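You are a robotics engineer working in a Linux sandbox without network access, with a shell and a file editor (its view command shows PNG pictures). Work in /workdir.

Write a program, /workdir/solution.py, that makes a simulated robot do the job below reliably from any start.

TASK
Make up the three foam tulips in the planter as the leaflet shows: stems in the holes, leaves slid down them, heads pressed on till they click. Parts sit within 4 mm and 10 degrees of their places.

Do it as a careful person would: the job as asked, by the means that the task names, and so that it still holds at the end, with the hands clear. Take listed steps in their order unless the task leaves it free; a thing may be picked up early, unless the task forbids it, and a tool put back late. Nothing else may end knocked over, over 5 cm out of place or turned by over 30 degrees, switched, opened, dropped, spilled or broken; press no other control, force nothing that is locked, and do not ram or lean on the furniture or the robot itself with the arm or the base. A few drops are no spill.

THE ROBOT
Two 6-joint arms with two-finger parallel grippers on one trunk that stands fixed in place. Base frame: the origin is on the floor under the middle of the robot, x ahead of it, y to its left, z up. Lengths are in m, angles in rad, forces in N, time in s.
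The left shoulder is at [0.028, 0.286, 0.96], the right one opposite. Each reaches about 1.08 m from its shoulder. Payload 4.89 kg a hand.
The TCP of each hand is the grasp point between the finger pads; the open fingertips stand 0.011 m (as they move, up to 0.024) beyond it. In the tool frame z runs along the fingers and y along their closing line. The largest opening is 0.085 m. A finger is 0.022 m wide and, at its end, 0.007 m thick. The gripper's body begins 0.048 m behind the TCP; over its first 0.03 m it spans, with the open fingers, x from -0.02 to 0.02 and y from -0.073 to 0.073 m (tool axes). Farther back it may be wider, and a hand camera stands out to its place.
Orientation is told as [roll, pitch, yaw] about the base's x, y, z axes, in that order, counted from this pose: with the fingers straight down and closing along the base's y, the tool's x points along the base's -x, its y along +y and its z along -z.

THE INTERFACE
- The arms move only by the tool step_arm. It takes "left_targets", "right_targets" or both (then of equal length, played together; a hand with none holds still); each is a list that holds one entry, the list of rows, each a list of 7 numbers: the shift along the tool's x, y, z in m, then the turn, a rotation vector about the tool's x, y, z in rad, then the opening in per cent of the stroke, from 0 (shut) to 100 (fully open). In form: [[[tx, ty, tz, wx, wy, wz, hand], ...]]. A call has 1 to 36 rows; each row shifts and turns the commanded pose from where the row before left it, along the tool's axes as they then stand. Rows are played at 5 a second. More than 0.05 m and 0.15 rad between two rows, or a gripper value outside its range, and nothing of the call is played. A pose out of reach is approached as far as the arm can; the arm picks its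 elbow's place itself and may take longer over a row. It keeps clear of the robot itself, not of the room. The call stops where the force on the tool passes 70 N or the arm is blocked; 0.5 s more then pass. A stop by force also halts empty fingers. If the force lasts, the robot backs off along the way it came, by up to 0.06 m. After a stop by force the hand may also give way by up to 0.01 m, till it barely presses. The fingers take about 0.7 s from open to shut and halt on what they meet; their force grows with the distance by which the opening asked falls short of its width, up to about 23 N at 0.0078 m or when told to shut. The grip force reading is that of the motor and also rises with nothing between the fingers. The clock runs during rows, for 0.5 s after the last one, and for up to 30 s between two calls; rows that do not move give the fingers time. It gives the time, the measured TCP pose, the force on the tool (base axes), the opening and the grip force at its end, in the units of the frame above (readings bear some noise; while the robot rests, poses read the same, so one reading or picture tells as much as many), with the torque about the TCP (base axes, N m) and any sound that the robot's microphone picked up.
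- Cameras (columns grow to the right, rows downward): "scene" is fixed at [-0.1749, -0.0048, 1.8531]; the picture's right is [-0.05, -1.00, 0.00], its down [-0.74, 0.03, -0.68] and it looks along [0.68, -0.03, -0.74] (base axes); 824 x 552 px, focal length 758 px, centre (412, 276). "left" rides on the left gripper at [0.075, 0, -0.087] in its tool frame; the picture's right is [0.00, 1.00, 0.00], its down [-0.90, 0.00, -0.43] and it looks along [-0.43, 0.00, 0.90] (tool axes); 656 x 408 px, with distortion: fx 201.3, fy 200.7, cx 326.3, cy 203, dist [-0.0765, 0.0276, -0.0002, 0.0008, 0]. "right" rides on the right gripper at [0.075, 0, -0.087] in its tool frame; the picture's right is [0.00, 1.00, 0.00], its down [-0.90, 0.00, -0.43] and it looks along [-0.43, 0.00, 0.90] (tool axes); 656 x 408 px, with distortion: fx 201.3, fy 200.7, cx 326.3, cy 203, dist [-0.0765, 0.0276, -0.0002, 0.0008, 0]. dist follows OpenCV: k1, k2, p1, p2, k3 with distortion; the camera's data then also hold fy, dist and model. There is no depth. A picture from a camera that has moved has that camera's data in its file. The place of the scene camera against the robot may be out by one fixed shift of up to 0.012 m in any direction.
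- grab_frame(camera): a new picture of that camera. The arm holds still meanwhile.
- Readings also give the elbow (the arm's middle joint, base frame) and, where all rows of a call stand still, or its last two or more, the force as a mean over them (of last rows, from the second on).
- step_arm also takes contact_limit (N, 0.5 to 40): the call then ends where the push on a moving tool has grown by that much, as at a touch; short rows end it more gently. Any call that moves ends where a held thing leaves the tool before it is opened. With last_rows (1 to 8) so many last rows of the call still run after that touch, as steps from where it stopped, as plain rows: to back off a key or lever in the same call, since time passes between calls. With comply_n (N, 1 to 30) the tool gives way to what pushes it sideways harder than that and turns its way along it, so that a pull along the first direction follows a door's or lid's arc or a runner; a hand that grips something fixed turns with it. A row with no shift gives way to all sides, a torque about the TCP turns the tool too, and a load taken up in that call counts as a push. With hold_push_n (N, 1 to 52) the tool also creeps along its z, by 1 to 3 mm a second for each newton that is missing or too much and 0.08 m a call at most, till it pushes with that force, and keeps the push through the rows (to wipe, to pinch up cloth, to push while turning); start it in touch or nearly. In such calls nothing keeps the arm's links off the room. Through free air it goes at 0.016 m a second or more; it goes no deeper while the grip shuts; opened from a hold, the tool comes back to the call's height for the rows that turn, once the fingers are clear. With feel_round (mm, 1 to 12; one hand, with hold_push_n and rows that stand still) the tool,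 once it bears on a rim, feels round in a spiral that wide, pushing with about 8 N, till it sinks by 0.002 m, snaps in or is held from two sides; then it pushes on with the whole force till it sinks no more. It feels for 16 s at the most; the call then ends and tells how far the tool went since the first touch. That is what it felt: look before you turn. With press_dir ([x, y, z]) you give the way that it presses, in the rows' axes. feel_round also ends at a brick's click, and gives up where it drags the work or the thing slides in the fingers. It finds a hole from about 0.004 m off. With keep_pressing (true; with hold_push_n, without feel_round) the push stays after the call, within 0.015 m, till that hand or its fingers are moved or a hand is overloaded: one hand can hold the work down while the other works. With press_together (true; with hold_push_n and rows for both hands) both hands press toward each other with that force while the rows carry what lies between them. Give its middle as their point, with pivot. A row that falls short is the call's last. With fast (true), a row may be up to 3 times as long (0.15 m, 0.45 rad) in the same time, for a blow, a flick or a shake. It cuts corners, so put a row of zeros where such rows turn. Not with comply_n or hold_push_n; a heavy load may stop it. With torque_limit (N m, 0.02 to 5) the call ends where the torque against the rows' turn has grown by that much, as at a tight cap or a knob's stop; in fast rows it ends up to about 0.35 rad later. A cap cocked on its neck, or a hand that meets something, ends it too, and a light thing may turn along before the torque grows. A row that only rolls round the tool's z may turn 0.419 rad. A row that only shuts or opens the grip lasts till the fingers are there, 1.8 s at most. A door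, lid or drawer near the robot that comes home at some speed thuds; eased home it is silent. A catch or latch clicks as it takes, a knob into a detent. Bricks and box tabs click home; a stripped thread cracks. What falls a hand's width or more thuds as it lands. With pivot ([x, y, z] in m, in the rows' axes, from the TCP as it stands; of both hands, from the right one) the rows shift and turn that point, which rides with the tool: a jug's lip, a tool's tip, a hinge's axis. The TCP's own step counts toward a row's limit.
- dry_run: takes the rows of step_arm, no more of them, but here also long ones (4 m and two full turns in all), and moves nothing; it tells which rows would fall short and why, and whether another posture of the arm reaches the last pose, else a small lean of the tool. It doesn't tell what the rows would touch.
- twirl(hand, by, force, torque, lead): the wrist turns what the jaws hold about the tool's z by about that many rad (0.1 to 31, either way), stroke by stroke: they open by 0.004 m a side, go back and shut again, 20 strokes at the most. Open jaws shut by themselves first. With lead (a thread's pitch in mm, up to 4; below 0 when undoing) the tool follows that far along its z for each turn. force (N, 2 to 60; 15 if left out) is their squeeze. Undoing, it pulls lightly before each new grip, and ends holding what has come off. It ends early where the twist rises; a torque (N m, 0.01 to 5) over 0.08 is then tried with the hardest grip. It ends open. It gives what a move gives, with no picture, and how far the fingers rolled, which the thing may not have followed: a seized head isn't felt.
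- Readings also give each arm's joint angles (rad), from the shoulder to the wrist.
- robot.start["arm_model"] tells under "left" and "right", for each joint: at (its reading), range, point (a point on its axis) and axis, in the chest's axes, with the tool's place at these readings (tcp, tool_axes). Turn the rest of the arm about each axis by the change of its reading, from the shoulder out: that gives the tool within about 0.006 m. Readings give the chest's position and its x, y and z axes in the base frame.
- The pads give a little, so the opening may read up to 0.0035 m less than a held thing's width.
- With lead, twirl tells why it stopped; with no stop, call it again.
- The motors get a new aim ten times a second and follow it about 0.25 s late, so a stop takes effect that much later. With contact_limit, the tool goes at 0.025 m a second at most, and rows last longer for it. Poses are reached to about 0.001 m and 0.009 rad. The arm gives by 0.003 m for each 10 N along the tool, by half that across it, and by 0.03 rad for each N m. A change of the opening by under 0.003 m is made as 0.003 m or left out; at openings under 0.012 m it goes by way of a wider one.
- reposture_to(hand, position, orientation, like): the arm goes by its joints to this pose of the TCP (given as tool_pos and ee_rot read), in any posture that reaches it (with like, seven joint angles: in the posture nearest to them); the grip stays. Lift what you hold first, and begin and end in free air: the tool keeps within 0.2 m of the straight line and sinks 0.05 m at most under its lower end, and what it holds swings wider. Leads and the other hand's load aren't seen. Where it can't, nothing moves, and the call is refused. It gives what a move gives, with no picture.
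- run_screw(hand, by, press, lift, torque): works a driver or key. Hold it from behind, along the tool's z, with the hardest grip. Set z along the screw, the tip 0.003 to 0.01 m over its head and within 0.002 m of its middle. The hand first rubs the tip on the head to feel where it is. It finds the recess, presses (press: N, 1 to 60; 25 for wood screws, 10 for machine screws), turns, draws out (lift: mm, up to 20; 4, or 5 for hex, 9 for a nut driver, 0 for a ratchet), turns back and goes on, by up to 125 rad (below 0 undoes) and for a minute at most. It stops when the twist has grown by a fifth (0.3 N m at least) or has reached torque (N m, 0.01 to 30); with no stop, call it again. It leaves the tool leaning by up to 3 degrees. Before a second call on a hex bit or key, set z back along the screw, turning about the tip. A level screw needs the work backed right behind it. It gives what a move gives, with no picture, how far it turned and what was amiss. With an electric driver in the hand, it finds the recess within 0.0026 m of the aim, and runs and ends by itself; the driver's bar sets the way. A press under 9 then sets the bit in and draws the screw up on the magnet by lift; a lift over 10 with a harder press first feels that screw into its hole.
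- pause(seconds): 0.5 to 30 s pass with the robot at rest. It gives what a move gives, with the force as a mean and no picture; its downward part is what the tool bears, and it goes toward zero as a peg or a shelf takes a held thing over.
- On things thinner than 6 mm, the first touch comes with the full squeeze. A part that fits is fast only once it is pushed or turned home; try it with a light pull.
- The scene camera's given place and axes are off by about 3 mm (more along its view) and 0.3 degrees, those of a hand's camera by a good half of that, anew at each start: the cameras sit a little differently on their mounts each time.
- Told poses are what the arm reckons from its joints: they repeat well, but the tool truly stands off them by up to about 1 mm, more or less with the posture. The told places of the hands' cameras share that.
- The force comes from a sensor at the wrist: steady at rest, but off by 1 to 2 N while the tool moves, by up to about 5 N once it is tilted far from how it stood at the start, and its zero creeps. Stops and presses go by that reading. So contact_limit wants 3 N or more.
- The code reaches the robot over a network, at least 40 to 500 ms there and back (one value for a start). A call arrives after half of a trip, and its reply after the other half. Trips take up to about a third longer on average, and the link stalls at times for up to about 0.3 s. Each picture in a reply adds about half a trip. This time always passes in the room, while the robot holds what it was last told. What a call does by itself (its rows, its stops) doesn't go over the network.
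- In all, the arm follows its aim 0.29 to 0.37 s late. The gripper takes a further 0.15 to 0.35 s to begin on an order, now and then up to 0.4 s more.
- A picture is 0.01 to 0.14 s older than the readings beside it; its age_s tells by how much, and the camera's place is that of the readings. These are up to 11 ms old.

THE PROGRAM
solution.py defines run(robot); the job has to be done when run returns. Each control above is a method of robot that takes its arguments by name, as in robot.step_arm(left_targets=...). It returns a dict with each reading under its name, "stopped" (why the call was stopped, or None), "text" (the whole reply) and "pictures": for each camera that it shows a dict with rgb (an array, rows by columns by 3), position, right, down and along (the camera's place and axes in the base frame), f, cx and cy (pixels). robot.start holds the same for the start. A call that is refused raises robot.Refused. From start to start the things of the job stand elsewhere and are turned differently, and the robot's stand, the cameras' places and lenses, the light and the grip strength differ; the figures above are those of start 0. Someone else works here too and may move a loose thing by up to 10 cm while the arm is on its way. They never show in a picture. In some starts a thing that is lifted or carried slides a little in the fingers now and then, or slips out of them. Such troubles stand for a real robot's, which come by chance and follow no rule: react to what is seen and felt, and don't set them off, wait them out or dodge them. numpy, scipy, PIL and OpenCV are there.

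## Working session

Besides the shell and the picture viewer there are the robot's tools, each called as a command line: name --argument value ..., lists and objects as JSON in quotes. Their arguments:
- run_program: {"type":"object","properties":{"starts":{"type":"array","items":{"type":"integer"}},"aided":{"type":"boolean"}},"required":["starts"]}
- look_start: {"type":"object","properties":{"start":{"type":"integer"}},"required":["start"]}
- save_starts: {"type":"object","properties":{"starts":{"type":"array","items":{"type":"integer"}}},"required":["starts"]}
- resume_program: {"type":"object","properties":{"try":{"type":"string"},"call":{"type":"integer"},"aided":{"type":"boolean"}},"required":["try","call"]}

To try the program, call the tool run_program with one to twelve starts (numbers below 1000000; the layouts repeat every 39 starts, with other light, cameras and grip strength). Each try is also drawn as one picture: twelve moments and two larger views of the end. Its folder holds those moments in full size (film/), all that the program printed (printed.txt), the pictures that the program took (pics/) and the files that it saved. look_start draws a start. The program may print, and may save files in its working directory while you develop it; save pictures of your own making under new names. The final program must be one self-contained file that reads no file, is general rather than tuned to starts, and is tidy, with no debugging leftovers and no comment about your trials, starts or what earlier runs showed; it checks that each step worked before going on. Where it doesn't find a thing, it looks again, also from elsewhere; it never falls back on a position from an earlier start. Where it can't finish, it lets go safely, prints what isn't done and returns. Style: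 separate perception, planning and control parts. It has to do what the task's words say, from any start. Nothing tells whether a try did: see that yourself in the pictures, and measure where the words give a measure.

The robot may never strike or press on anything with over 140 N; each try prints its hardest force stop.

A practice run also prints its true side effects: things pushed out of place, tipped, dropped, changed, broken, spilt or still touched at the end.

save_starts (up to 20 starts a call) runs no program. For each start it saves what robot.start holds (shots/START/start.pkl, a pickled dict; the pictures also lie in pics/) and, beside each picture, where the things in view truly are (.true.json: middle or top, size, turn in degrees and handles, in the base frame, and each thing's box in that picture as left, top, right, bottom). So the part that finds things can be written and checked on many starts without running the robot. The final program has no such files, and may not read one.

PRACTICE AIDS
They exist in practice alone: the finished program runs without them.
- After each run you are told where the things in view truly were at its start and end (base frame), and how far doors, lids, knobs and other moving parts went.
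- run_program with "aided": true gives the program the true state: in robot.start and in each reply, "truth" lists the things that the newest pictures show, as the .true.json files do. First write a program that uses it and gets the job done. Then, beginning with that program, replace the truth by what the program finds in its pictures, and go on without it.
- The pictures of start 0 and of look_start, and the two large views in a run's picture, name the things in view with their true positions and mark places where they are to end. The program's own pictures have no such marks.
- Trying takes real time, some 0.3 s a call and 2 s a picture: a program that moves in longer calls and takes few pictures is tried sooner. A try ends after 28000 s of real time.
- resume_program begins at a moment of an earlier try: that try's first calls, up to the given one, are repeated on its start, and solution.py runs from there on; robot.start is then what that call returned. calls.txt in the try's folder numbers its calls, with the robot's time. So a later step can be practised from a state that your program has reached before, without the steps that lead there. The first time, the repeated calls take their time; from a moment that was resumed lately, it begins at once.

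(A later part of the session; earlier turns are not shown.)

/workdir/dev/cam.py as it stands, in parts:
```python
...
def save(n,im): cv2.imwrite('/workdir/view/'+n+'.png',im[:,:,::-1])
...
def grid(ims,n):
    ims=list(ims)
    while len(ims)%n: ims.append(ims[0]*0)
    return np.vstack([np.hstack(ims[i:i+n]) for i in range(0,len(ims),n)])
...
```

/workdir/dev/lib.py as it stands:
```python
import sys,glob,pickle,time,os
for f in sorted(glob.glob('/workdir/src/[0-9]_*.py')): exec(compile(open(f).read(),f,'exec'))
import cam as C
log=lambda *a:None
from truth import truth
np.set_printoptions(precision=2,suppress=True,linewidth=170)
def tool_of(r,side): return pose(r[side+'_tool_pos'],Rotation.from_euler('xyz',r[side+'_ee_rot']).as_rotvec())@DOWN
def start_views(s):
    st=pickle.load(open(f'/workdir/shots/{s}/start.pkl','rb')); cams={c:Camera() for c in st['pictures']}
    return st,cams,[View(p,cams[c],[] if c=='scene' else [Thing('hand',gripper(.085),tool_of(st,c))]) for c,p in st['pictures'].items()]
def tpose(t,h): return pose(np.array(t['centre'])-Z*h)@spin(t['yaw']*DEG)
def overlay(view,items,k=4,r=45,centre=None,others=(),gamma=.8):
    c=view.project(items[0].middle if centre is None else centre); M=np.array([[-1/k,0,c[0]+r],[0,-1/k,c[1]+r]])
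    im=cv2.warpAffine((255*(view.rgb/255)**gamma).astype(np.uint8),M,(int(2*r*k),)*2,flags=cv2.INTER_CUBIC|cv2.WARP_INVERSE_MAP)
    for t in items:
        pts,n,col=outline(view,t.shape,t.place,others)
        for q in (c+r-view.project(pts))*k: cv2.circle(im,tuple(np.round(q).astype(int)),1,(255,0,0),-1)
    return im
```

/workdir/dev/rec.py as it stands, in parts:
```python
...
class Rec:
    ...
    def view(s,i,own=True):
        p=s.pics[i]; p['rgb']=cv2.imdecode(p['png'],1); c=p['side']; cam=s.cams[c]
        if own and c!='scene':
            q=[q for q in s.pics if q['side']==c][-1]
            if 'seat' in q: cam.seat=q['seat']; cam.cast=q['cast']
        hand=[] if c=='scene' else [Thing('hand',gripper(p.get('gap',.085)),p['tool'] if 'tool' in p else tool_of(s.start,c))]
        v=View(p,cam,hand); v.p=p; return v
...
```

```bash
cd /workdir && grep -v '    mv' runs/022_start132/log.txt | cut -c1-165 | sed -n '1,200p' | grep -vE 'pres |  planter 0\.[789]' | sed -n '5,75p'
```

```text
 20 p11 print 0 0.05
 20 p11   cand yellow 0.60 0.81 <yellow e[-0.6 0.6 -0.8] t0.9/0.0>
 20 p11   cand pink 0.60 0.75 <pink e[0.0 0.9 -0.8] t0.5/0.0>
 20 p11   cand white 0.60 0.78 <white e[-0.5 1.2 -0.8] t0.5/0.0>
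 20 p11   cand leaf 0.60 0.91 <leaf e[-0.3 -0.1 -0.0] t0.3/0.0 y-1.4>
 20 p11   cand leaf 0.60 0.91 <leaf e[-0.1 0.3 0.0] t0.3/0.0 y-0.6>
 20 p11   cand leaf 0.60 0.85 <leaf e[0.3 1.4 -0.7] t0.5/0.0 y-1.0>
 20 p11   cand stem 0.60 0.83 <stem e[-0.5 0.7 -0.7] t1.2/1.0>
 20 p11   cand stem 0.60 0.83 <stem e[-1.3 1.6 -0.1] t1.5/1.0>
 20 p11   cand stem 0.60 0.83 <stem e[-0.7 1.3 -0.2] t1.4/1.0>
 20 p11 stock <rack e[-5.2 2.5 0.0] t0.0/0.0> <board e[-0.2 -4.6 0.0] t0.0/0.0> <board e[1.7 -1.0 3.0] t0.0/0.0> <yellow e[-0.6 0.6 -0.8] t0.9/0.0> <pink e[0.0 0.9 -
 20 p11 PICK <stem e[-0.7 1.3 -0.2] t1.4/1.0> 0.04 slant 0.00 w 6.00
 23 p12   refit 0.63 0.59 <stem e[0.7 0.9 -0.3] t1.5/1.0>
 32 p13   held 0.56 None 6.00 <stem e[-0.2 0.4 -0.8] t1.4/2.0> d [0.5 0.7 0.0]
 34 p14   held 0.66 None 6.00 <stem e[-0.9 0.9 -0.3] t0.4/0.0> d [-1.1 0.1 0.0]
 34 p14   hole [0.1 -0.3 -2.0]
 36 p15   held 0.62 None 6.00 <stem e[-0.1 1.0 0.0] t0.5/0.0> d [0.3 0.6 0.0]
 36 p15   hole [0.1 -0.3 -2.0]
 41 p15   ENTER 0.00 11.04
 43 p15   HOME 48.54 True
 46 p16   measure ('stem', 0) 0.80 [1.0] <stem e[0.3 0.4 0.1] t0.8/0.0> off 0.68 0.00
 46 p16 PICK <stem e[1.7 0.6 -0.1] t1.5/1.0> 0.02 slant 0.00 w 6.00
 48 p17   refit 0.66 0.67 <stem e[-0.3 0.5 -0.1] t1.8/1.0>
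 54 p18   held 0.60 None 6.00 <stem e[-0.4 1.5 0.0] t1.6/1.0> d [1.1 0.6 0.0]
 56 p19   held 0.42 None 6.00 <stem e[-0.9 1.3 -0.1] t0.0/2.0> d [-0.7 -0.1 0.0]
 56 p19   hole [0.9 -0.5 -2.0]
 58 p20   held 0.51 None 6.00 <stem e[-0.6 1.1 -0.1] t0.9/1.0> d [1.7 -0.1 0.0]
 58 p20   hole [0.9 -0.5 -2.0]
 60 p20   ENTER 0.00 10.97
 62 p20   HOME 48.27 True
 65 p21   measure ('stem', 2) 0.79 [1.0] <stem e[-0.6 0.7 0.2] t0.7/0.0> off 0.57 -0.00
 65 p21 FAULT slide 21.00
 65 p21 PICK <stem e[3.5 -1.3 -0.7] t1.2/1.0> 1.09 slant 15.00 w 6.00
 67 p22   refit 0.58 0.70 <stem e[0.3 0.4 -0.7] t0.7/1.0>
 73 p23   held 0.72 None 5.60 <stem e[-0.4 0.1 33.8] t1.4/1.0> d [0.6 0.7 0.0]
 75 p24   held 0.56 None 5.60 <stem e[-0.2 -0.0 33.9] t1.1/0.0> d [0.8 -2.2 0.0]
 75 p24   hole [0.3 0.1 -2.0]
 77 p25   held 0.54 None 5.60 <stem e[0.5 1.2 34.2] t0.6/0.0> d [-0.8 1.5 0.0]
 77 p25   hole [0.3 0.1 -2.0]
 80 p25   ENTER 0.00 -5.86
 83 p26   held 0.60 None 5.60 <stem e[-0.6 -0.4 28.2] t0.7/1.0> d [1.3 -0.7 0.0]
 83 p26   hole [0.3 0.1 -2.0]
 85 p26   ENTER 0.00 -0.02
 88 p27   held 0.57 None 5.60 <stem e[0.1 0.5 27.8] t0.4/1.0> d [0.1 -1.0 0.0]
 88 p27   hole [0.3 0.1 -2.0]
 91 p27   ENTER 2.50 0.15
 94 p28   held 0.60 None 5.60 <stem e[0.2 1.7 28.1] t0.2/2.0> d [0.1 -0.1 0.0]
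 94 p28   hole [0.3 0.1 -2.0]
 96 p28   ENTER -2.50 -0.14
 99 p29   held 0.58 None 5.60 <stem e[0.4 -1.2 29.5] t0.8/1.0> d [-0.9 0.3 0.0]
 99 p29   hole [0.3 0.1 -2.0]
101 p29   ENTER 0.00 -1.23
104 p30   held 0.57 None 5.60 <stem e[-0.3 1.3 28.9] t0.5/1.0> d [-0.2 1.0 0.0]
104 p30   hole [0.3 0.1 -2.0]
107 p30   ENTER 5.00 -1.03
110 p31   held 0.59 None 5.60 <stem e[0.3 4.2 28.7] t0.3/3.0> d [-0.3 0.1 -0.0]
110 p31   hole [0.3 0.1 -2.0]
112 p31   ENTER -5.00 -1.12
113 p31 SETBACK the stem did not go in
115 p32   held 0.56 None 5.60 <stem e[-0.3 -2.0 29.5] t0.3/2.0> d [0.5 -0.6 0.0]
117 p33   held 0.74 None 5.60 <stem e[-3.2 0.3 28.9] t1.0/2.0> d [-1.4 0.8 0.0]
119 p34   held 0.73 None 5.60 <stem e[-2.1 0.7 29.9] t1.5/1.0> d [-0.2 0.9 -0.0]
121 p35   held 0.77 None 5.60 <stem e[-2.8 0.9 29.8] t0.4/2.0> d [0.6 0.0 -0.0]
123 p36   held 0.68 None 5.60 <stem e[-2.2 0.8 30.8] t0.8/2.0> d [0.3 0.1 -0.0]
125 p37   held 0.60 None 5.60 <stem e[-1.5 0.0 30.9] t0.4/1.0> d [1.2 0.2 -0.0]
125 p37 planter q 0.87
127 p38   held 0.66 None 5.60 <stem e[12.9 -5.9 27.1] t29.7/28.0> d [-0.2 0.4 0.2]
129 p39   held 0.68 None 5.60 <stem e[12.8 -5.2 27.1] t30.5/28.0> d [0.4 0.8 0.1]
131 p40   held 0.46 None 5.60 <stem e[-9.3 10.7 27.2] t30.1/28.0> d [1.6 2.6 -0.4]
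133 p41   held 0.45 None 5.60 <stem e[-6.0 11.6 27.8] t30.8/28.0> d [0.8 -1.4 0.9]
133 p41 planter <planter e[-0.2 1.5 0.2] t0.0/0.0 y-0.4>
```

```bash
cd /workdir && sed -n '/^def laid_flat/,/^def fit_planted/p' src/3_perception.py; for d in runs/02[01]_* runs/015_* runs/014_*; do grep -E "held .*<stem|ENTER|HOME|PICK <stem" $d/log.txt | awk -v d=$d '/PICK/{n=0} /held/{ if (match($0,/e\[[^]]*\]/)) {split(substr($0,RSTART+2,RLENGTH-3),a," "); if (a[3]>4||a[3]<-4) {print d, $0; n=3}} } /ENTER|HOME/{ if(n>0){print d,$0; n--} }' | cut -c1-130 | head -8; done | head -70
```

```text
def laid_flat(part):
    """The nearest pose in which a part lies on the table."""
    across = np.cross(Z, axis(part.place))
    turn = (LYING_TILT[part.name] - tilt(part.place)) * across / norm(across)
    flat = pose(part.middle, turn) @ pose(-part.middle) @ part.place
    return rise(TABLE_TOP - apply(flat, np.vstack(part.shape.corners))[:, 2].min()) @ flat


def settle(name, place, views, others):
    """The exact pose of a loose part that is near `place`, and the share of its outline found."""
    shape = PARTS[name]
    if tilt(place) > 12 * DEG:
        frame = pose(origin(place @ pose(shape.middle)))
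        place, quality = fit(shape, place, views, [8 * MM, 8 * MM, 4 * MM, 0.2, 0.2, 0.3], frame, others)
        if tilt(place) > 20 * DEG:
            flat = laid_flat(Thing(name, shape, place))
            if norm(apply(flat - place, shape.cloud)).max() > 3.5 * MM:
                return place, quality
            return fit(shape, flat, views, [4 * MM, 4 * MM, 1e-5, 1e-5, 1e-5, 0.1], frame, others)
    upright = at(origin(place), spin(heading(place)))
    return fit(shape, upright, views, [8 * MM, 8 * MM, 4 * MM, 1 * DEG, 1 * DEG, 0.3], others=others)


def fit_loose(view, part, others):
    """The pose of a loose part from a close view of where it was, and the share of its outline found."""
    if is_lying(part.place):
        freedom = [4 * MM, 4 * MM, 0.1 * MM, 0.2 * DEG, 0.2 * DEG, 8 * DEG]
    else:
        freedom = [4 * MM, 4 * MM, 0.5 * MM, 1 * DEG, 1 * DEG, 8 * DEG if part.name == 'leaf' else 1e-5]
    return fit(part.shape, part.place, [view], freedom, pose(part.middle), others, reach=8)


def is_possible(part, others):
    """Whether a part rests on something and lies within nothing."""
    cloud = part.cloud
    gaps = {other: other.shape.distance(apply(inv(other.place), cloud)) for other in others}
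    borne = any(gap.min() < 4 * MM for other, gap in gaps.items() if other.name not in PARTS)
    within = any((gap < (2 if other.name in PARTS else -1) * MM).mean() > 0.3 for other, gap in gaps.items())
    lowest = cloud[:, 2].min() - TABLE_TOP
    return lowest > -5 * MM and (lowest < 5 * MM or borne) and not within


def find_parts(name, views, known, table, allowed, most):
    """Up to `most` parts of one kind on the table, leaving aside the `known` things. Doubtful ones come last."""
    shape, found, fits = PARTS[name], [], []
    search = Search(name, views, known, table)
    for least in (0.6, 0.6, 0.6, 0.5, 0.38):
        if len(found) < most:
            fits += [settle(name, place, views, known + found)
                     for place in search.candidates(allowed) if search.support(place) > 0.5]
        while len(found) < most:
            fits = [entry for entry in fits if is_possible(Thing(name, shape, entry[0]), known + found)]
            ratings = [quality * search.support(place) for place, quality in fits]
            if max(ratings, default=0) < least:
                break
            found.append(Thing(name, shape, fits[np.argmax(ratings)][0]))
            log('  cand', name, least, max(ratings), found[-1]) #DEBUG
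            search.leave_aside(known + found)
    return found


def presence(view, thing, others):
    """The share of a thing that shows in its own colours where it is believed to be; None if it is hardly in view."""
    colours, points = list(probes(thing.shape)), max(probes(thing.shape).values(), key=len)
    if thing.shape is PLANTER:
        colours, points = ['soil'], SOIL.cloud[::12] * (0.9, 0.8, 1)
    points = apply(thing.place, points)
    pixels = view.project(points)[None]
    seen = (sample(view.clear, pixels)[0] > 0.99) & (norm(points - origin(view.place)) < 0.45)
    seen[seen] = ~view.hides(points[seen], others)
    if seen.mean() < 0.3:
        return None
    fits = cv2.dilate(np.max([view.colour(colour) for colour in colours], axis=0), np.ones((5, 5)))
    return (sample(fits, pixels)[0][seen] > 0.5).mean()


# --- Parts in the hand and in the planter --------------------------------------------------------

def fit_held(view, part, gap, downs):
    """The pose of a part in the fingers, and the share of its outline found.

    One picture says little of how far away the part is, so that is kept unless it fits better
    slid along one of the directions `downs`. How far a stem has slid does not show and has to be felt.
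    """
    shape, tool = part.shape, view.own[0].place
    if part.name == 'stem':
        pivot = part.place @ rise((inv(part.place) @ tool)[2, 3])
        freedom = [0.4 * MM, 1.2 * MM, 0.1 * MM, 1.2 * DEG, 1.5 * DEG, 1e-5]
        return fit(shape, part.place, [view], freedom, pivot, reach=8)
    if part.name in HEADS:
        shape = squashed(shape, tool[:3, 1] @ part.place[:3, :3], gap + 0.5 * MM)
    freedom, fits = [2 * MM, 2 * MM, 0.1 * MM] + [4 * DEG if part.name == 'leaf' else 1 * DEG] * 3, []
    for slide in [0 * Z] + [length * MM * down for down in downs for length in range(-9, 25, 3) if length]:
        start = pose(slide) @ part.place
        sight = Rotation.align_vectors([origin(start) - origin(view.place)], [Z])[0].as_rotvec()
        place, quality = fit(shape, start, [view], freedom, pose(origin(start), sight), reach=8)
        fits.append((quality - norm(origin(place) - origin(start)) / (18 * MM) - 0.055 * slide.any(), place, quality))
    return max(fits, key=first)[1:]


def fit_planted(views, part, mouth, others):
runs/020_start101  30 p13   held 0.64 None 5.60 <stem e[0.2 -1.7 5.8] t1.5/2.0> d [-0.0 -0.6 0.0]
runs/020_start101  32 p14   held 0.75 None 5.60 <stem e[-0.4 -1.2 5.9] t0.6/0.0> d [-1.5 -0.5 0.0]
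runs/020_start101  34 p15   held 0.75 None 5.60 <stem e[-0.3 -1.8 7.0] t0.5/0.0> d [-0.8 0.5 0.0]
runs/020_start101  36 p15   ENTER 0.00 10.72
runs/020_start101  38 p15   HOME 41.82 True
runs/020_start26  54 p19   held 0.02 None 0.00 <stem e[14.5 18.6 184.1] t0.4/0.0> d [-0.9 -0.3 -0.0]
runs/015_start25  51 p18   held 0.48 None 5.70 <stem e[1.0 1.9 11.3] t2.9/2.0> d [-1.1 1.5 0.1]
runs/015_start25  53 p19   held 0.58 None 5.70 <stem e[-0.4 2.9 11.5] t0.2/2.0> d [-1.2 0.4 -0.0]
runs/015_start25  55 p20   held 0.60 None 5.70 <stem e[-0.3 2.5 11.2] t0.7/2.0> d [-0.9 -1.0 0.0]
runs/015_start25  58 p20   ENTER 0.00 10.85
runs/015_start25  60 p20   HOME 36.36 True
runs/015_start28  29 p13   held 0.48 None 5.50 <stem e[-0.0 -1.1 16.2] t1.5/1.0> d [-1.3 -1.2 0.0]
runs/015_start28  31 p14   held 0.43 None 5.50 <stem e[0.9 -1.6 16.2] t1.4/1.0> d [2.9 -1.5 0.0]
runs/015_start28  33 p15   held 0.44 None 5.50 <stem e[0.9 -1.8 15.8] t0.2/2.0> d [-0.3 0.2 -0.0]
runs/015_start28  34 p15   ENTER 0.00 -15.07
runs/015_start28  39 p16   ENTER 0.00 10.71
runs/015_start28  41 p16   HOME 48.01 True
runs/015_start28  77 p24   held 0.49 None 5.50 <stem e[0.1 -0.6 12.2] t1.6/1.0> d [-1.0 -0.8 0.0]
runs/015_start28  79 p25   held 0.48 None 5.50 <stem e[0.9 -1.8 11.6] t1.4/1.0> d [3.1 -1.9 0.0]
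runs/015_start33 164 p56   held 0.45 None 5.50 <stem e[-5.3 4.0 -15.9] t45.4/88.0> d [-1.8 0.2 -1.4]
runs/015_start33 166 p57   held 0.48 None 5.50 <stem e[10.1 13.7 -6.4] t0.9/43.0> d [1.8 -1.5 0.0]
runs/015_start33 168 p58   held 0.60 None 5.50 <stem e[9.4 13.5 -6.4] t0.5/43.0> d [-0.7 0.3 0.0]
runs/015_start33 170 p58   ENTER 0.00 11.02
runs/015_start33 172 p58   HOME 34.80 False
runs/015_start35  81 p29   held 0.76 None 5.60 <stem e[0.4 -0.1 12.2] t1.5/2.0> d [-0.3 -1.0 0.0]
runs/015_start35  83 p30   held 0.75 None 5.60 <stem e[-0.1 0.6 12.5] t0.5/0.0> d [0.7 1.1 0.0]
runs/015_start35  85 p31   held 0.70 None 5.60 <stem e[-0.4 -0.0 12.2] t0.6/1.0> d [-1.1 -0.8 0.0]
runs/015_start35  88 p31   ENTER 0.00 10.53
runs/015_start35  90 p31   HOME 36.73 True
runs/014_start100  73 p24   held 0.05 None 0.00 <stem e[12.9 1.4 219.9] t1.0/0.0> d [1.6 -1.2 0.0]
runs/014_start100 239 p79   held 0.12 None 0.00 <stem e[-0.7 3.5 113.4] t89.0/90.0> d [-1.2 -0.1 -0.1]
runs/014_start101  30 p13   held 0.50 None 5.60 <stem e[0.5 -0.7 6.3] t0.8/1.0> d [0.0 -0.5 -0.0]
runs/014_start101  32 p14   held 0.65 None 5.60 <stem e[-0.5 -1.5 6.8] t0.7/0.0> d [-0.7 -0.8 0.0]
runs/014_start101  34 p15   held 0.67 None 5.60 <stem e[-0.5 -1.6 7.2] t0.3/1.0> d [-0.6 -0.0 0.0]
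runs/014_start101  36 p15   ENTER 0.00 10.66
runs/014_start101  38 p15   HOME 41.36
runs/014_start101  72 p23   held 0.50 None 5.60 <stem e[0.7 -1.4 21.2] t1.2/2.0> d [-0.6 -0.6 0.0]
runs/014_start101  74 p24   held 0.69 None 5.60 <stem e[-2.1 -0.9 20.6] t2.3/1.0> d [-5.0 0.2 0.1]
runs/014_start101  76 p25   held 0.61 None 5.60 <stem e[-2.9 -0.8 21.2] t0.9/2.0> d [-1.4 -0.6 0.0]
runs/014_start94  29 p13   held 0.55 None 5.60 <stem e[0.6 0.1 23.6] t1.6/0.0> d [0.8 0.8 0.0]
runs/014_start94  31 p14   held 0.54 None 5.60 <stem e[0.1 1.4 23.1] t0.3/2.0> d [0.2 -0.6 0.0]
runs/014_start94  33 p15   held 0.57 None 5.60 <stem e[0.6 -0.4 23.4] t1.8/2.0> d [1.5 -2.2 0.1]
runs/014_start94  35 p15   ENTER 0.00 11.70
runs/014_start94  37 p15   HOME 24.90
```

```bash
cd /workdir && grep -v '    mv' runs/022_start132/log.txt | cut -c1-150 | grep -vE 'pres |  planter 0\.[789]|cand|stock|hole' | awk '$1>=134' | awk '!/held/{print; h=0} /held/{if(h++<3)print}' | head -90
```

```text
135 p42   held 0.51 None 5.60 <stem e[1.0 -2.0 30.7] t0.9/3.0> d [-0.8 1.8 0.0]
135 p42   planter 0.15 [-3.9 1.2 -0.0] 2.48
135 p42 SETBACK the planter may have been moved
137 p43   held 0.53 None 5.60 <stem e[0.9 -1.7 31.0] t1.3/3.0> d [-0.1 0.8 0.0]
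139 p44   held 0.60 None 5.60 <stem e[-1.2 -2.8 30.2] t0.3/2.0> d [-0.6 -1.8 0.0]
141 p45   held 0.75 None 5.60 <stem e[-0.4 -1.9 30.7] t0.6/2.0> d [0.1 0.2 -0.0]
147 p48 planter q 0.92
149 p49   held 0.65 None 5.60 <stem e[12.8 -6.0 26.7] t30.2/28.0> d [1.8 0.9 -0.7]
151 p50   held 0.49 None 5.60 <stem e[-9.4 10.3 27.5] t30.7/28.0> d [1.9 1.1 0.3]
153 p51   held 0.47 None 5.60 <stem e[-6.0 12.3 27.8] t30.8/28.0> d [0.2 -0.2 0.1]
155 p52 planter <planter e[0.0 1.0 -0.0] t0.0/0.0 y-0.5>
157 p53   held 0.64 None 5.60 <stem e[1.2 -2.1 30.7] t0.4/3.0> d [-0.0 0.6 0.0]
159 p54   held 0.60 None 5.60 <stem e[1.1 -2.2 30.5] t0.6/3.0> d [-1.0 -0.2 0.0]
160 p54   ENTER 0.00 -30.41
163 p55   held 0.72 None 5.60 <stem e[1.2 -2.0 0.6] t0.4/2.0> d [-1.4 -1.2 -0.0]
168 p55   ENTER 0.00 -0.28
171 p56   held 0.71 None 5.60 <stem e[1.2 -2.3 0.1] t0.6/2.0> d [-0.3 -0.4 0.0]
176 p56   ENTER 2.50 -0.07
179 p57   held 0.73 None 5.60 <stem e[1.5 -2.2 0.7] t0.2/2.0> d [-0.1 1.0 0.0]
182 p57   ENTER -2.50 0.12
185 p58   held 0.78 None 5.60 <stem e[0.6 -1.1 0.3] t0.1/1.0> d [0.5 0.3 -0.0]
187 p58   ENTER 0.00 -0.15
190 p59   held 0.77 None 5.60 <stem e[0.5 -0.0 0.5] t0.5/1.0> d [-1.0 1.5 0.0]
193 p59   ENTER 5.00 -0.04
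196 p60   held 0.77 None 5.60 <stem e[0.9 -1.4 0.2] t0.6/1.0> d [0.1 -1.4 0.0]
201 p60   ENTER -5.00 10.64
203 p60   HOME 27.92 True
206 p61   measure ('stem', 1) 0.79 [1.0] <stem e[-0.3 0.9 -0.1] t2.0/2.0> off 2.20 0.02
206 p61 FAULT slide 18.94
206 p61 PICK <leaf e[0.3 0.4 -1.0] t0.4/0.0 y-0.5> 0.12 slant 0.00 w 19.00
209 p62   refit 0.80 1.00 <leaf e[-0.6 0.3 -0.9] t0.2/0.0 y-1.2>
215 p63   held 0.77 None 16.30 <leaf e[1.0 0.7 -0.2] t1.6/1.0 y-1.1> d [-0.1 0.5 -17.9]
217 p64   held 0.65 None 16.30 <leaf e[-1.3 0.9 -0.9] t5.6/7.0 y-1.0> d [-2.8 4.7 0.1]
217 p64   stem 0.67 <stem e[-0.1 1.2 -0.1] t1.7/2.0>
219 p65   held 0.66 None 16.30 <leaf e[-0.9 0.6 -1.0] t0.8/2.0 y0.4> d [-0.4 0.2 -0.1]
219 p65   stem 0.79 <stem e[-0.4 1.1 -0.1] t1.8/2.0>
221 p65   ENTER 0.00 10.53
222 p65   HOME 28.34 False
225 p66   measure ('leaf', 1) 0.72 [1.0] <leaf e[-0.3 0.8 1.3] t0.7/0.0 y-0.1> off 1.09 -36.52
225 p66 PICK <leaf e[-0.1 0.7 -0.5] t0.2/0.0 y-1.8> 0.35 slant 0.00 w 19.00
228 p67   refit 0.83 1.00 <leaf e[-0.1 1.2 -0.5] t0.2/0.0 y-1.0>
235 p68   held 0.82 None 16.10 <leaf e[0.2 1.4 -0.5] t1.4/1.0 y-0.5> d [-1.1 1.1 -0.1]
237 p69   held 0.84 None 16.10 <leaf e[-0.6 1.2 -0.9] t0.1/1.0 y-0.3> d [0.1 -0.2 -0.0]
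237 p69   stem 0.64 <stem e[-0.6 0.6 -0.0] t0.4/0.0>
239 p70   held 0.81 None 16.10 <leaf e[-0.2 1.7 -0.9] t0.3/1.0 y0.3> d [-0.0 0.0 0.0]
239 p70   stem 0.71 <stem e[-0.7 0.7 0.0] t0.4/0.0>
241 p70   ENTER 0.00 11.62
242 p70   HOME 27.83 False
245 p71   measure ('leaf', 2) 0.82 [1.0] <leaf e[-0.1 0.5 1.1] t0.7/0.0 y-0.6> off 1.05 -0.05
245 p71 PICK <leaf e[0.3 1.3 -0.6] t0.3/0.0 y-0.2> 3.11 slant 0.31 w 62.20
248 p72   refit 0.91 1.00 <leaf e[0.1 1.2 -0.5] t0.4/0.0 y-1.3>
255 p73   held 0.85 None 63.10 <leaf e[-0.6 1.5 -0.5] t1.0/0.0 y-1.7> d [0.0 0.8 0.4]
256 p73 SETBACK a move was stopped in row 13 (right hand): the held thing left the tool
258 p74   held 0.01 None 56.40 <leaf e[5.5 -39.0 119.2] t0.5/87.0> d [-0.0 -0.0 -0.0]
260 p74 SETBACK the leaf part is not in the hand
272 p79 planter q 0.91
280 p83 planter <planter e[-0.0 1.4 -0.0] t0.0/0.0 y-0.5>
280 p83 PICK <leaf e[1.0 -1.4 1.0] t87.0/87.0> 7.93 slant 60.00 w 19.00
283 p84   refit 0.93 1.00 <leaf e[0.2 0.8 1.0] t87.0/87.0>
290 p85   held 0.90 None 20.40 <leaf e[-0.6 0.2 2.0] t87.1/87.0> d [2.9 2.1 0.9]
293 p86   held 0.74 None 19.60 <leaf e[1.1 -0.4 0.5] t5.9/6.0 y1.6> d [3.7 -4.9 0.3]
293 p86   stem 0.86 <stem e[0.2 1.8 -0.0] t0.2/0.0>
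295 p87   held 0.78 None 19.60 <leaf e[0.6 0.6 1.1] t2.0/3.0 y-1.8> d [0.3 0.1 0.8]
295 p87   stem 0.87 <stem e[0.3 1.6 -0.2] t0.1/0.0>
297 p87   ENTER 0.00 -1.52
300 p88   held 0.81 None 19.60 <leaf e[-0.3 1.7 0.6] t2.5/5.0 y-2.6> d [0.4 0.2 -0.1]
300 p88   stem 0.90 <stem e[0.3 1.6 -0.4] t0.1/0.0>
302 p88   ENTER 0.00 11.08
303 p88 SETBACK a move was stopped in row 8 (right hand): the held thing left the tool
305 p89   held 0.39 None 12.00 <leaf e[-0.8 4.5 8.6] t5.5/11.0 y-26.7> d [-2.1 -1.4 -23.4]
308 p90   held 0.77 None 2.40 <leaf e[2.6 2.0 -5.2] t38.0/41.0> d [1.7 7.4 -13.9]
317 p94 SETBACK the leaf part is not in the hand
329 p99 planter q 0.93
337 p103 planter <planter e[-0.2 1.2 -0.0] t0.0/0.0 y-0.5>
337 p103   measure ('leaf', 0) 0.03 [0.1 0.0 0.1 0.1] <leaf e[-44.2 26.4 0.6] t0.2/0.0 y-19.6> off 0.25 -56.04
337 p103 PICK <leaf e[0.8 -0.4 -1.5] t86.6/87.0> 14.16 slant 40.00 w 19.00
340 p104   refit 0.88 1.00 <leaf e[0.2 -0.0 -1.5] t86.6/87.0>
343 p104 SETBACK something is in the way of the leaf part
355 p109 planter q 0.89
363 p113 planter <planter e[-0.0 1.4 -0.0] t0.0/0.0 y-0.5>
363 p113   measure ('leaf', 0) 0.02 [0.1 0.0 0.3 0.1] <leaf e[-44.1 26.9 0.4] t0.2/0.0 y-36.0> off 0.21 -72.54
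363 p113 PICK <leaf e[0.5 -0.3 -1.1] t87.8/87.0> 12.72 slant 40.00 w 19.00
366 p114   refit 0.88 1.00 <leaf e[0.0 0.3 -1.1] t87.8/87.0>
369 p114 SETBACK something is in the way of the leaf part
381 p119 planter q 0.87
389 p123 planter <planter e[0.2 1.2 -0.0] t0.0/0.0 y-0.4>
389 p123   measure ('leaf', 0) 0.03 [0.0 0.1 0.2 0.1] <leaf e[-43.5 26.6 -0.7] t0.5/0.0 y-49.6> off 1.28 -86.26
389 p123 PICK <leaf e[1.0 -0.6 -0.4] t87.7/87.0> 12.10 slant 40.00 w 19.00
392 p124   refit 0.87 1.00 <leaf e[0.4 0.0 -0.4] t87.7/87.0>
395 p124 SETBACK something is in the way of the leaf part
```

```bash
cd /workdir && awk '$1>=300 && $1<=319' runs/022_start132/log.txt | cut -c1-175; cat dev/t20.py | head -30; cd dev; cat > t53.py <<'EOF'
from rec import *
import sys
R=Rec(sys.argv[1]); ims=[]
for i in map(int,sys.argv[2:]):
    v=R.view(i); im=(255*(v.rgb/255)**.8).astype(np.uint8)[40:380,140:520].copy(); cv2.putText(im,str(i),(5,20),0,.7,(255,0,0),2); ims.append(im)
C.save('a',C.grid(ims,min(4,len(ims))))
EOF
python t53.py 022_start132 86 88 89 90 91 101 102 104
```

```text
300 p88   held 0.81 None 19.60 <leaf e[-0.3 1.7 0.6] t2.5/5.0 y-2.6> d [0.4 0.2 -0.1]
300 p88   stem 0.90 <stem e[0.3 1.6 -0.4] t0.1/0.0>
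301 p88     mv 5 3.50 e [0.0 0.1 1.0] 0.47 F [0.0 1.5 -0.2] gap 19.60 20.70 t 670.30  
302 p88     mv 9 3.50 e [0.0 0.2 -0.2] 0.37 F [-0.1 1.4 -0.3] gap 19.60 20.70 t 673.10  
302 p88   ENTER 0.00 11.08
303 p88     mv 11 4 e [-0.3 -0.4 4.8] 0.27 F [0.1 1.4 -0.5] gap 12.00 0.40 t 675.30 stopped in row 8 (right hand): the held thing left the tool; the commanded  
303 p88 SETBACK a move was stopped in row 8 (right hand): the held thing left the tool
304 p88     mv 9 15 e [-0.2 0.4 -0.1] 0.08 F [0.2 1.6 -1.4] gap 12.00 0.30 t 678.10  
305 p89   held 0.39 None 12.00 <leaf e[-0.8 4.5 8.6] t5.5/11.0 y-26.7> d [-2.1 -1.4 -23.4]
306 p89     mv 2  e [-0.3 0.4 0.3] 0.69 F [-0.5 3.1 -0.8] gap 4.00 29.40 t 680.90  
307 p89     mv 21  e [-0.8 0.2 2.9] 0.77 F [-0.3 0.9 -0.4] gap 2.40 27.50 t 686.70  thud
308 p90   held 0.77 None 2.40 <leaf e[2.6 2.0 -5.2] t38.0/41.0> d [1.7 7.4 -13.9]
309 p90     mv 9  e [-0.0 -0.6 -0.1] 0.24 F [0.4 0.3 -0.1] gap 2.40 28.20 t 691.00  
310 p91   held 0.89 None 2.40 <leaf e[2.1 1.6 -3.8] t38.7/41.0> d [0.7 0.3 0.5]
311 p91     mv 11  e [-1.1 -0.6 0.9] 0.48 F [0.0 1.1 0.1] gap 2.40 27.60 t 695.80  
312 p92   held 0.90 None 2.40 <leaf e[1.7 1.9 -3.5] t38.3/42.0> d [0.2 -0.0 0.1]
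313 p92     mv 9  e [0.3 0.4 -0.4] 0.24 F [0.2 0.3 -0.3] gap 2.40 27.70 t 699.90  
314 p93   held 0.88 None 2.40 <leaf e[2.1 2.9 -3.9] t38.4/42.0> d [-0.3 0.3 -0.1]
315 p93     mv 9  e [5.0 -5.9 -0.1] 0.52 F [0.0 0.4 -0.2] gap 0.00 26.50 t 703.30 stopped in row 7 (right hand): the held thing left the tool; the commanded  thud
315 p93 SETBACK a move was stopped in row 7 (right hand): the held thing left the tool
316 p93     mv 9 15 e [0.5 -0.3 0.6] 0.11 F [-0.4 1.0 -0.8] gap 0.00 26.50 t 706.10  
317 p94   held 0.00 None 0.00 <leaf e[-152.2 97.8 258.0] t37.9/87.0> d [-0.0 -0.0 -0.0]
317 p94 SETBACK the leaf part is not in the hand
318 p94     mv 9 15 e [-0.1 1.3 -0.5] 0.11 F [0.1 1.0 -1.5] gap 0.00 26.80 t 709.80  
319 p94     mv 2  e [0.0 -0.1 -0.1] 0.00 F [0.4 0.9 -0.7] gap 85.20 0.10 t 711.90  
from rec import *
def crop(v,items=(),k=2.4,c=(326,215),r=(66,100)):
    M=np.array([[-1/k,0,c[0]+r[0]],[0,-1/k,c[1]+r[1]]]); im=cv2.warpAffine((255*(v.rgb/255)**.7).astype(np.uint8),M,(int(2*r[0]*k),int(2*r[1]*k)),flags=cv2.INTER_CUBIC|cv2.WARP_INVERSE_MAP)
    for t in items:
        pts,n,col=outline(v,t.shape,t.place,())
        for q in (np.add(c,r)-v.project(pts))*k: cv2.circle(im,tuple(np.round(q).astype(int)),1,(255,0,0),-1)
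    return im
if __name__=='__main__':
    ims=[]
    for a in sys.argv[1:]:
        d,i=a.split(':'); R=Rec(d); v=R.view(int(i)); p=v.p
        im=crop(v,[Thing('',PARTS[p['name']],p['held'])] if 'held' in p else []); cv2.putText(im,a[-10:],(4,14),0,.45,(255,255,0),1); ims.append(im)
    C.save('a',C.grid(ims,4))
```

View /workdir/view/a.png

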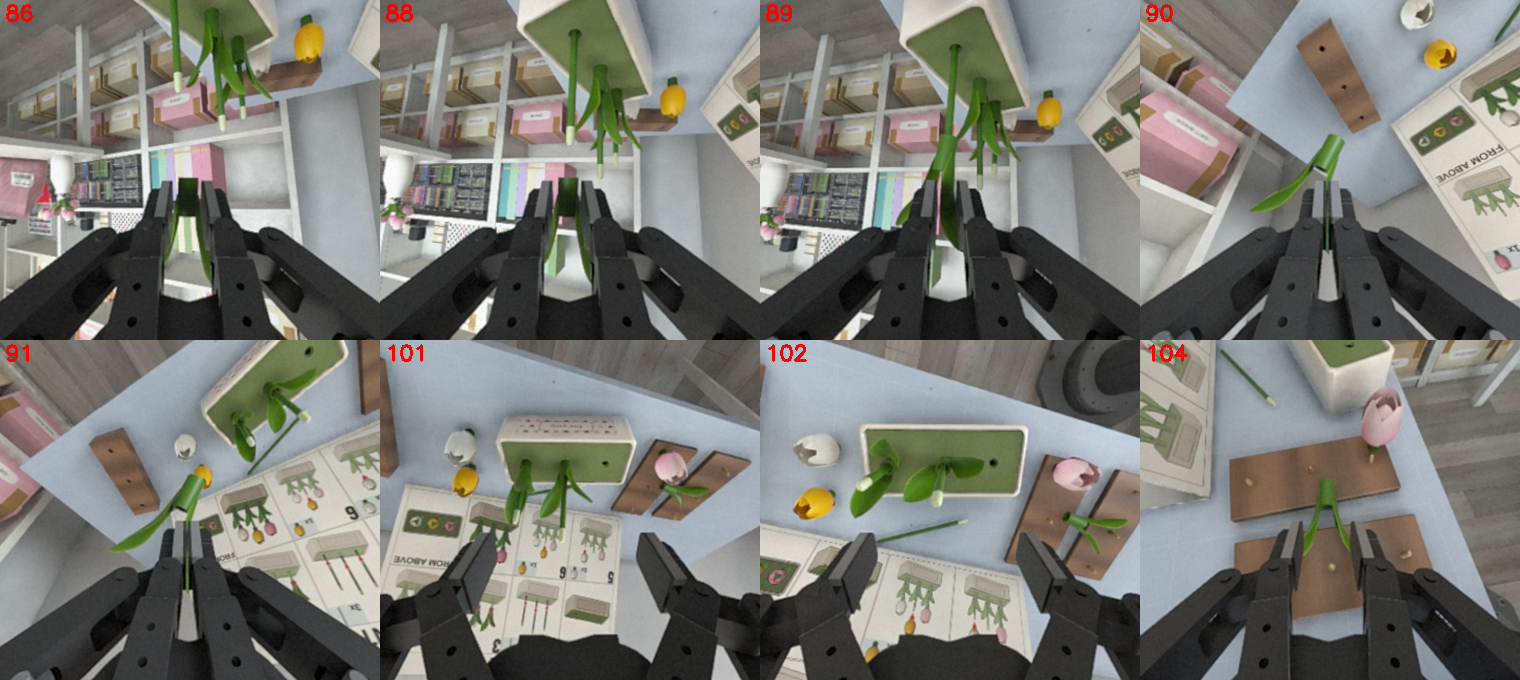

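```bash
cd /workdir && grep -n -E "SETBACK|FAULT|thud" runs/022_start128/log.txt | cut -c1-170 | head -14; awk '$1>=236 && $1<=275' runs/022_start128/log.txt | cut -c1-175 | grep -v "  planter" | head -70
```

```text
110: 82 p26 FAULT slide 13.65
307:227 p59 FAULT slide 20.66
348:257 p65 FAULT drop 0
359:266 p66 SETBACK a move was stopped in row 5 (right hand): the held thing left the tool
361:267 p66 SETBACK a move was stopped in row 7 (right hand): the held thing left the tool
366:271 p67 SETBACK the yellow part is not in the hand
414:315 p82 SETBACK the planter may have been moved
472:367 p97 SETBACK the leaf part no longer shows in its place
474:369 p97     mv 2  e [-0.1 0.0 0.0] 0.00 F [-0.5 -0.8 -1.7] gap 84.80 0.10 t 837.10  thud
504:396 p109 SETBACK the yellow part no longer shows in its place
539:437 p127 SETBACK no yellow part is to be seen
555:456 p136 SETBACK no yellow part is to be seen
571:475 p145 SETBACK no yellow part is to be seen
587:494 p154 SETBACK no yellow part is to be seen
236 p61   held 0.49 None 23.10 <white e[-0.1 -0.0 -1.6] t1.1/0.0> d [-0.5 -0.2 -20.9]
237 p61     mv 11  e [-0.1 0.1 0.1] 0.16 F [-0.3 -1.5 -0.9] gap 23.10 9.80 t 546.80  
238 p62   held 0.59 None 23.10 <white e[-0.6 -0.7 -1.3] t0.8/1.0> d [-1.4 -0.1 -0.2]
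238 p62   stem 0.59 <stem e[-1.2 -0.9 -0.2] t0.4/0.0>
239 p62     mv 7 6 e [-0.1 0.6 -0.4] 0.18 F [-0.2 -1.0 -0.1] gap 32.00 40.80 t 550.30  
240 p63   held 0.55 None 32.00 <white e[-1.2 -0.7 -1.6] t0.3/2.0> d [-0.3 -0.0 -0.0]
240 p63   stem 0.70 <stem e[-1.1 -0.8 -0.2] t0.4/0.0>
241 p63     mv 5 3.50 e [0.9 -0.4 0.5] 0.50 F [0.0 -0.5 0.3] gap 32.00 40.60 t 552.50  
242 p63     mv 2  e [-0.4 0.3 -0.4] 0.35 F [-0.2 -1.3 0.3] gap 32.00 40.80 t 553.70  
243 p63     mv 2  e [-0.6 0.3 -0.4] 0.40 F [-0.4 -0.8 -0.3] gap 32.00 41.00 t 554.80  
244 p63     mv 9 3.50 e [0.8 -0.4 0.8] 0.50 F [-0.5 -0.5 -0.7] gap 32.00 40.90 t 557.50  
244 p63   ENTER 0.00 10.21
245 p63     mv 9 4 e [0.5 -0.6 8.8] 0.51 F [-0.5 -1.1 1.0] gap 32.00 40.70 t 559.50 stopped in row 6 (right hand): the force on the tool changed by as much as  
245 p63   HOME 14.19 True
246 p63     mv 2  e [-0.1 -0.6 -0.2] 0.78 F [-0.5 -0.5 -0.9] gap 46.50 0.00 t 561.40  
247 p63     mv 5  e [0.6 0.1 -0.2] 0.00 F [-0.6 -0.1 -0.5] gap 46.50 0.00 t 563.20  
248 p64   measure ('white', 2) 0.68 [1.0] <white e[-2.0 -0.5 -0.8] t0.7/1.0> off 1.56 -0.00
249 p64     mv 2  e [0.0 0.0 0.0] 0.00 F [-0.6 -0.1 -0.5] gap 0.00 32.80 t 565.20  
250 p64     mv 4  e [0.0 0.5 0.1] 0.35 F [-0.9 -0.1 -0.8] gap 0.00 32.40 t 566.80  
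251 p65   measure ('white', 2) 0.79 [1.0] <white e[-1.1 -0.3 -0.8] t1.1/1.0> off 2.41 -0.01
252 p65     mv 11 3.50 e [-0.3 0.0 0.4] 0.31 F [-0.3 -1.4 0.1] gap 0.00 33.00 t 570.10  
253 p65     mv 15 3.50 e [-0.2 0.1 7.8] 0.21 F [0.2 -0.5 0.7] gap 0.00 32.90 t 572.70 stopped in row 10 (right hand): the force on the tool changed by as much as 
253 p65   TOUCH [-0.2 0.1 1.8] drag [-3.0 0.0 0.0]
254 p65     mv 5 12 e [0.5 0.4 1.1] 0.31 F [0.0 -0.3 2.1] gap 0.00 32.70 t 574.50  
255 p65     mv 31 26 e [0.2 0.1 28.6] 0.31 F [-0.2 -1.5 2.5] gap 0.00 31.40 t 578.60 stopped in row 17 (right hand): the force on the tool changed by as much as snap
255 p65   PRESS 26 [-3.4 0.5 0.5] 1
256 p65     mv 7 40 e [-0.8 -0.2 -1.3] 0.06 F [-0.1 -0.5 -1.1] gap 0.00 33.40 t 580.70  
257 p65     mv 4  e [0.0 -0.3 0.6] 0.00 F [-0.6 -0.4 -0.8] gap 0.00 33.10 t 582.30  
257 p65 FAULT drop 0
257 p65 PICK <yellow e[-1.0 -0.3 -1.1] t0.8/0.0> 0.59 slant 0.00 w 34.50
258 p65     mv 2  e [0.0 0.0 -0.1] 0.00 F [-0.4 -0.3 -0.6] gap 46.90 0.00 t 584.60  
259 p65     mv 22  e [0.2 -1.1 0.6] 0.30 F [0.0 -1.1 0.0] gap 46.90 0.10 t 589.80  
260 p66   refit 0.68 1.00 <yellow e[-0.5 0.5 -1.1] t1.1/0.0>
261 p66     mv 2  e [-0.2 0.7 -0.7] 0.17 F [-0.1 -0.9 -0.3] gap 46.90 0.10 t 591.20  
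262 p66     mv 14 5 e [-0.3 0.8 0.2] 0.17 F [-0.2 -0.5 -0.5] gap 46.90 0.00 t 594.70  
263 p66     mv 2  e [0.6 -0.2 -0.1] 0.68 F [-0.4 -0.6 -0.8] gap 46.90 0.00 t 595.90  
264 p66     mv 2  e [-0.4 -0.1 -0.1] 0.19 F [-0.4 -0.8 0.1] gap 46.90 0.00 t 597.00  
265 p66     mv 7  e [-0.1 0.1 -0.5] 0.00 F [-0.8 -0.4 0.8] gap 24.40 19.80 t 600.50  
266 p66     mv 11 8 e [-0.5 -0.0 -17.1] 0.26 F [-0.3 0.0 -0.4] gap 28.70 24.70 t 602.00 stopped in row 5 (right hand): the held thing left the tool; the commanded  
266 p66 SETBACK a move was stopped in row 5 (right hand): the held thing left the tool
267 p66     mv 9 15 e [-0.6 -0.1 -11.4] 0.18 F [-0.6 -0.7 -0.7] gap 21.50 0.10 t 603.90 stopped in row 7 (right hand): the held thing left the tool; the commanded  
267 p66 SETBACK a move was stopped in row 7 (right hand): the held thing left the tool
268 p66     mv 9 15 e [0.0 0.5 -0.4] 0.06 F [-0.2 -0.8 -0.4] gap 21.50 0.10 t 606.40  
269 p67   held 0.11 None 21.50 <yellow e[-0.1 -2.7 56.6] t0.9/0.0> d [-0.1 0.3 -24.0]
270 p67     mv 2  e [0.0 0.0 0.0] 0.00 F [-0.1 -0.9 -0.4] gap 17.50 0.10 t 608.40  
271 p67     mv 2  e [0.0 0.0 0.0] 0.00 F [-0.2 -1.0 -0.4] gap 13.50 0.10 t 609.70  
271 p67 SETBACK the yellow part is not in the hand
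272 p67     mv 9 15 e [-0.0 -0.5 -0.7] 0.00 F [-0.5 -0.5 0.0] gap 13.50 0.10 t 612.30  
273 p67     mv 2  e [0.0 0.0 -0.1] 0.11 F [-0.4 -0.5 0.0] gap 85.10 0.00 t 614.20  
274 p67     mv 18  e [0.6 0.0 0.1] 0.22 F [-1.1 -0.3 -0.2] gap 85.10 0.00 t 618.80  
```

```bash
cd /workdir && awk '$1>=291 && $1<=372' runs/022_start128/log.txt | cut -c1-165 | grep -vE "cand|stock|pres " | awk '!/ mv / || /stopped|thud/ || ($1>=312 && $1<=318) || ($1>=340 && $1<=360)' | head -80
```

```text
292 p76   planter 0.84 [-0.3 -0.4 -0.0] -0.14
292 p76 planter <planter e[-2.5 -0.7 0.2] t0.0/0.0 y0.7>
292 p76 PICK <yellow e[-0.9 0.1 -0.4] t0.5/0.0> 0.23 slant 0.00 w 34.50
295 p77   refit 0.81 1.00 <yellow e[-1.1 0.5 -0.5] t0.7/0.0>
301 p78   held 0.70 None 24.40 <yellow e[-1.4 -0.2 -0.3] t0.8/0.0> d [-0.9 -0.4 -0.2]
303 p79   held 0.67 None 24.10 <yellow e[-1.0 0.1 -0.4] t0.6/1.0> d [-0.0 -0.5 0.2]
303 p79   planter 0.83 [0.2 -0.3 -0.0] -0.10
303 p79   stem 0.63 <stem e[-1.5 -0.7 -0.2] t0.4/0.0>
305 p80   held 0.59 None 32.00 <yellow e[-1.3 -0.4 -1.0] t0.5/2.0> d [-0.2 -0.6 0.2]
305 p80   planter 0.78 [0.2 -0.2 0.0] -0.20
305 p80   stem 0.71 <stem e[-1.4 -0.7 -0.2] t0.4/0.0>
308 p80   ENTER 0.00 10.70
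309 p80     mv 8 4 e [1.5 0.8 9.5] 0.26 F [-0.4 -0.7 0.8] gap 33.70 41.00 t 690.40 stopped in row 5 (right hand): the force on the tool changed by as much as  
309 p80   HOME 13.50 True
312 p81   measure ('yellow', 1) 0.75 [1.0] <yellow e[-1.4 -0.8 -0.9] t1.5/1.0> off 3.72 -0.01
313 p81     mv 2  e [0.0 0.0 0.1] 0.00 F [0.1 -0.1 -0.8] gap 0.00 33.10 t 695.90  
314 p81     mv 5  e [-0.6 0.3 -0.1] 0.28 F [-0.4 -0.5 -0.9] gap 0.00 33.10 t 697.90  
315 p82   planter 0.62 [0.1 0.0 -0.0] -0.22
315 p82 SETBACK the planter may have been moved
316 p82     mv 9 15 e [0.4 0.0 -0.6] 0.49 F [-0.1 -0.7 -0.5] gap 0.00 32.90 t 700.80  
317 p82     mv 2  e [-0.1 0.0 0.0] 0.00 F [-0.2 -0.9 -0.3] gap 85.10 0.00 t 702.90  
318 p82     mv 30  e [-0.2 -0.5 0.1] 0.30 F [-0.3 -0.1 -0.1] gap 85.10 0.10 t 710.00  
327 p87 planter q 0.87
336 p91   planter 0.85 [-0.4 -0.4 -0.0] -0.00
336 p91 planter <planter e[-2.6 -1.0 0.2] t0.0/0.0 y0.5>
339 p92   planter 0.81 [0.3 -0.4 0.0] 0.03
339 p92   measure ('yellow', 1) 0.03 [0.7] <yellow e[-25.9 38.5 20.1] t1.4/1.0> off 3.65 -0.00
340 p92     mv 11 3.50 e [0.3 -0.0 0.1] 0.31 F [0.2 -0.6 -0.3] gap 30.70 40.60 t 754.00  
341 p92     mv 15 3.50 e [0.5 0.4 4.5] 0.51 F [-0.3 -0.6 0.7] gap 30.70 40.60 t 757.60 stopped in row 15 (right hand): the force on the tool changed by as much as 
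341 p92   TOUCH [0.5 0.4 -1.5] drag [-3.7 2.5 0.0]
342 p92     mv 6 12 e [0.3 -1.0 0.7] 0.41 F [-0.3 -1.0 1.7] gap 30.70 40.60 t 759.60  
343 p92     mv 31 26 e [0.8 -0.6 18.4] 0.66 F [-0.2 -2.0 4.0] gap 30.40 40.70 t 765.90 stopped in row 28 (right hand): the force on the tool changed by as much as 
343 p92   PRESS 26 [-3.5 1.5 -13.4] 0
344 p92     mv 7 40 e [-1.0 0.4 -3.4] 0.41 F [-0.2 -1.2 -0.3] gap 30.40 40.60 t 768.10  
345 p92     mv 4  e [0.1 0.1 0.7] 0.49 F [-0.5 -0.4 -0.9] gap 30.40 40.90 t 769.60  
346 p92     mv 4  e [-0.0 0.5 -0.2] 0.31 F [0.1 -0.8 -0.8] gap 30.40 40.80 t 771.30  
347 p93   planter 0.80 [0.3 -0.3 0.0] 0.07
347 p93   measure ('yellow', 1) 0.07 [0.7] <yellow e[-25.4 37.5 20.1] t1.9/1.0> off 4.74 0.00
348 p93     mv 11 3.50 e [0.4 0.1 0.4] 0.43 F [0.1 -0.7 -0.4] gap 30.40 41.10 t 774.50  
349 p93     mv 15 3.50 e [0.4 0.3 3.7] 0.24 F [-0.4 -1.0 -0.3] gap 30.40 41.10 t 777.90 stopped in row 14 (right hand): the force on the tool changed by as much as 
349 p93   TOUCH [0.4 0.3 -2.3] drag [-3.7 2.5 0.0]
350 p93     mv 6 12 e [-0.5 -0.3 -0.0] 0.50 F [0.2 -1.4 0.5] gap 30.40 40.90 t 780.00  
351 p93     mv 31 33 e [4.6 -0.1 19.7] 1.47 F [-0.5 -1.5 4.7] gap 30.40 40.50 t 787.00 stopped in row 31 (right hand): the force on the tool changed by as much as 
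351 p93   PRESS 33 [-0.5 2.7 -13.6] 0
352 p93     mv 7 40 e [-1.2 0.1 -2.8] 0.36 F [-0.2 -1.2 -1.1] gap 30.40 41.40 t 789.20  
353 p93     mv 4  e [0.1 0.2 0.1] 0.06 F [-0.1 -0.8 -0.7] gap 30.40 41.40 t 790.70  
354 p93     mv 4  e [-0.2 -0.2 -0.1] 0.24 F [-0.1 -1.1 0.0] gap 30.40 40.80 t 792.40  
355 p94   planter 0.74 [0.7 -0.1 -0.0] 0.08
355 p94   measure ('yellow', 1) 0.04 [0.8] <yellow e[-23.2 37.2 20.1] t2.6/1.0> off 6.57 -0.02
356 p94     mv 11 3.50 e [-0.1 -0.5 0.3] 0.52 F [-0.8 -0.7 -0.3] gap 30.40 41.00 t 795.60  
357 p94     mv 15 3.50 e [-0.0 -0.5 -1.2] 0.17 F [0.1 -0.8 0.4] gap 30.40 40.60 t 799.30  
358 p94     mv 7 40 e [-0.2 1.1 0.0] 0.06 F [-0.4 -1.1 -1.1] gap 30.40 40.30 t 801.50  
359 p94     mv 4  e [0.2 0.0 0.0] 0.08 F [-0.5 -0.6 -0.8] gap 30.40 40.40 t 803.00  
360 p94     mv 18  e [0.2 -0.4 0.4] 0.25 F [-0.6 -0.6 -0.1] gap 30.40 41.10 t 807.80  
367 p97   planter 0.86 [-0.1 -0.5 -0.0] 0.05
367 p97   measure ('stem', 0) 0.42 [1.0] <stem e[-1.7 -0.8 0.0] t0.5/1.0> off 0.83 -0.00
367 p97   measure ('stem', 2) 0.00 [] <stem e[-1.5 -1.4 -0.2] t0.4/1.0> off 0.79 0.00
367 p97   measure ('stem', 1) 0.35 [1.0 1.0 1.0] <stem e[-7.2 28.9 -0.2] t1.4/55.0> off 1.32 -0.01
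367 p97   measure ('leaf', 0) 0.59 [1.0 0.7] <leaf e[-1.9 -1.3 -1.6] t2.7/5.0 y-0.6> off 3.43 37.84
367 p97   measure ('leaf', 1) 0.34 [0.8 1.0 0.8] <leaf e[0.2 9.7 10.0] t1.0/55.0> off 0.77 -71.53
367 p97 SETBACK the leaf part no longer shows in its place
369 p97     mv 2  e [-0.1 0.0 0.0] 0.00 F [-0.5 -0.8 -1.7] gap 84.80 0.10 t 837.10  thud
```

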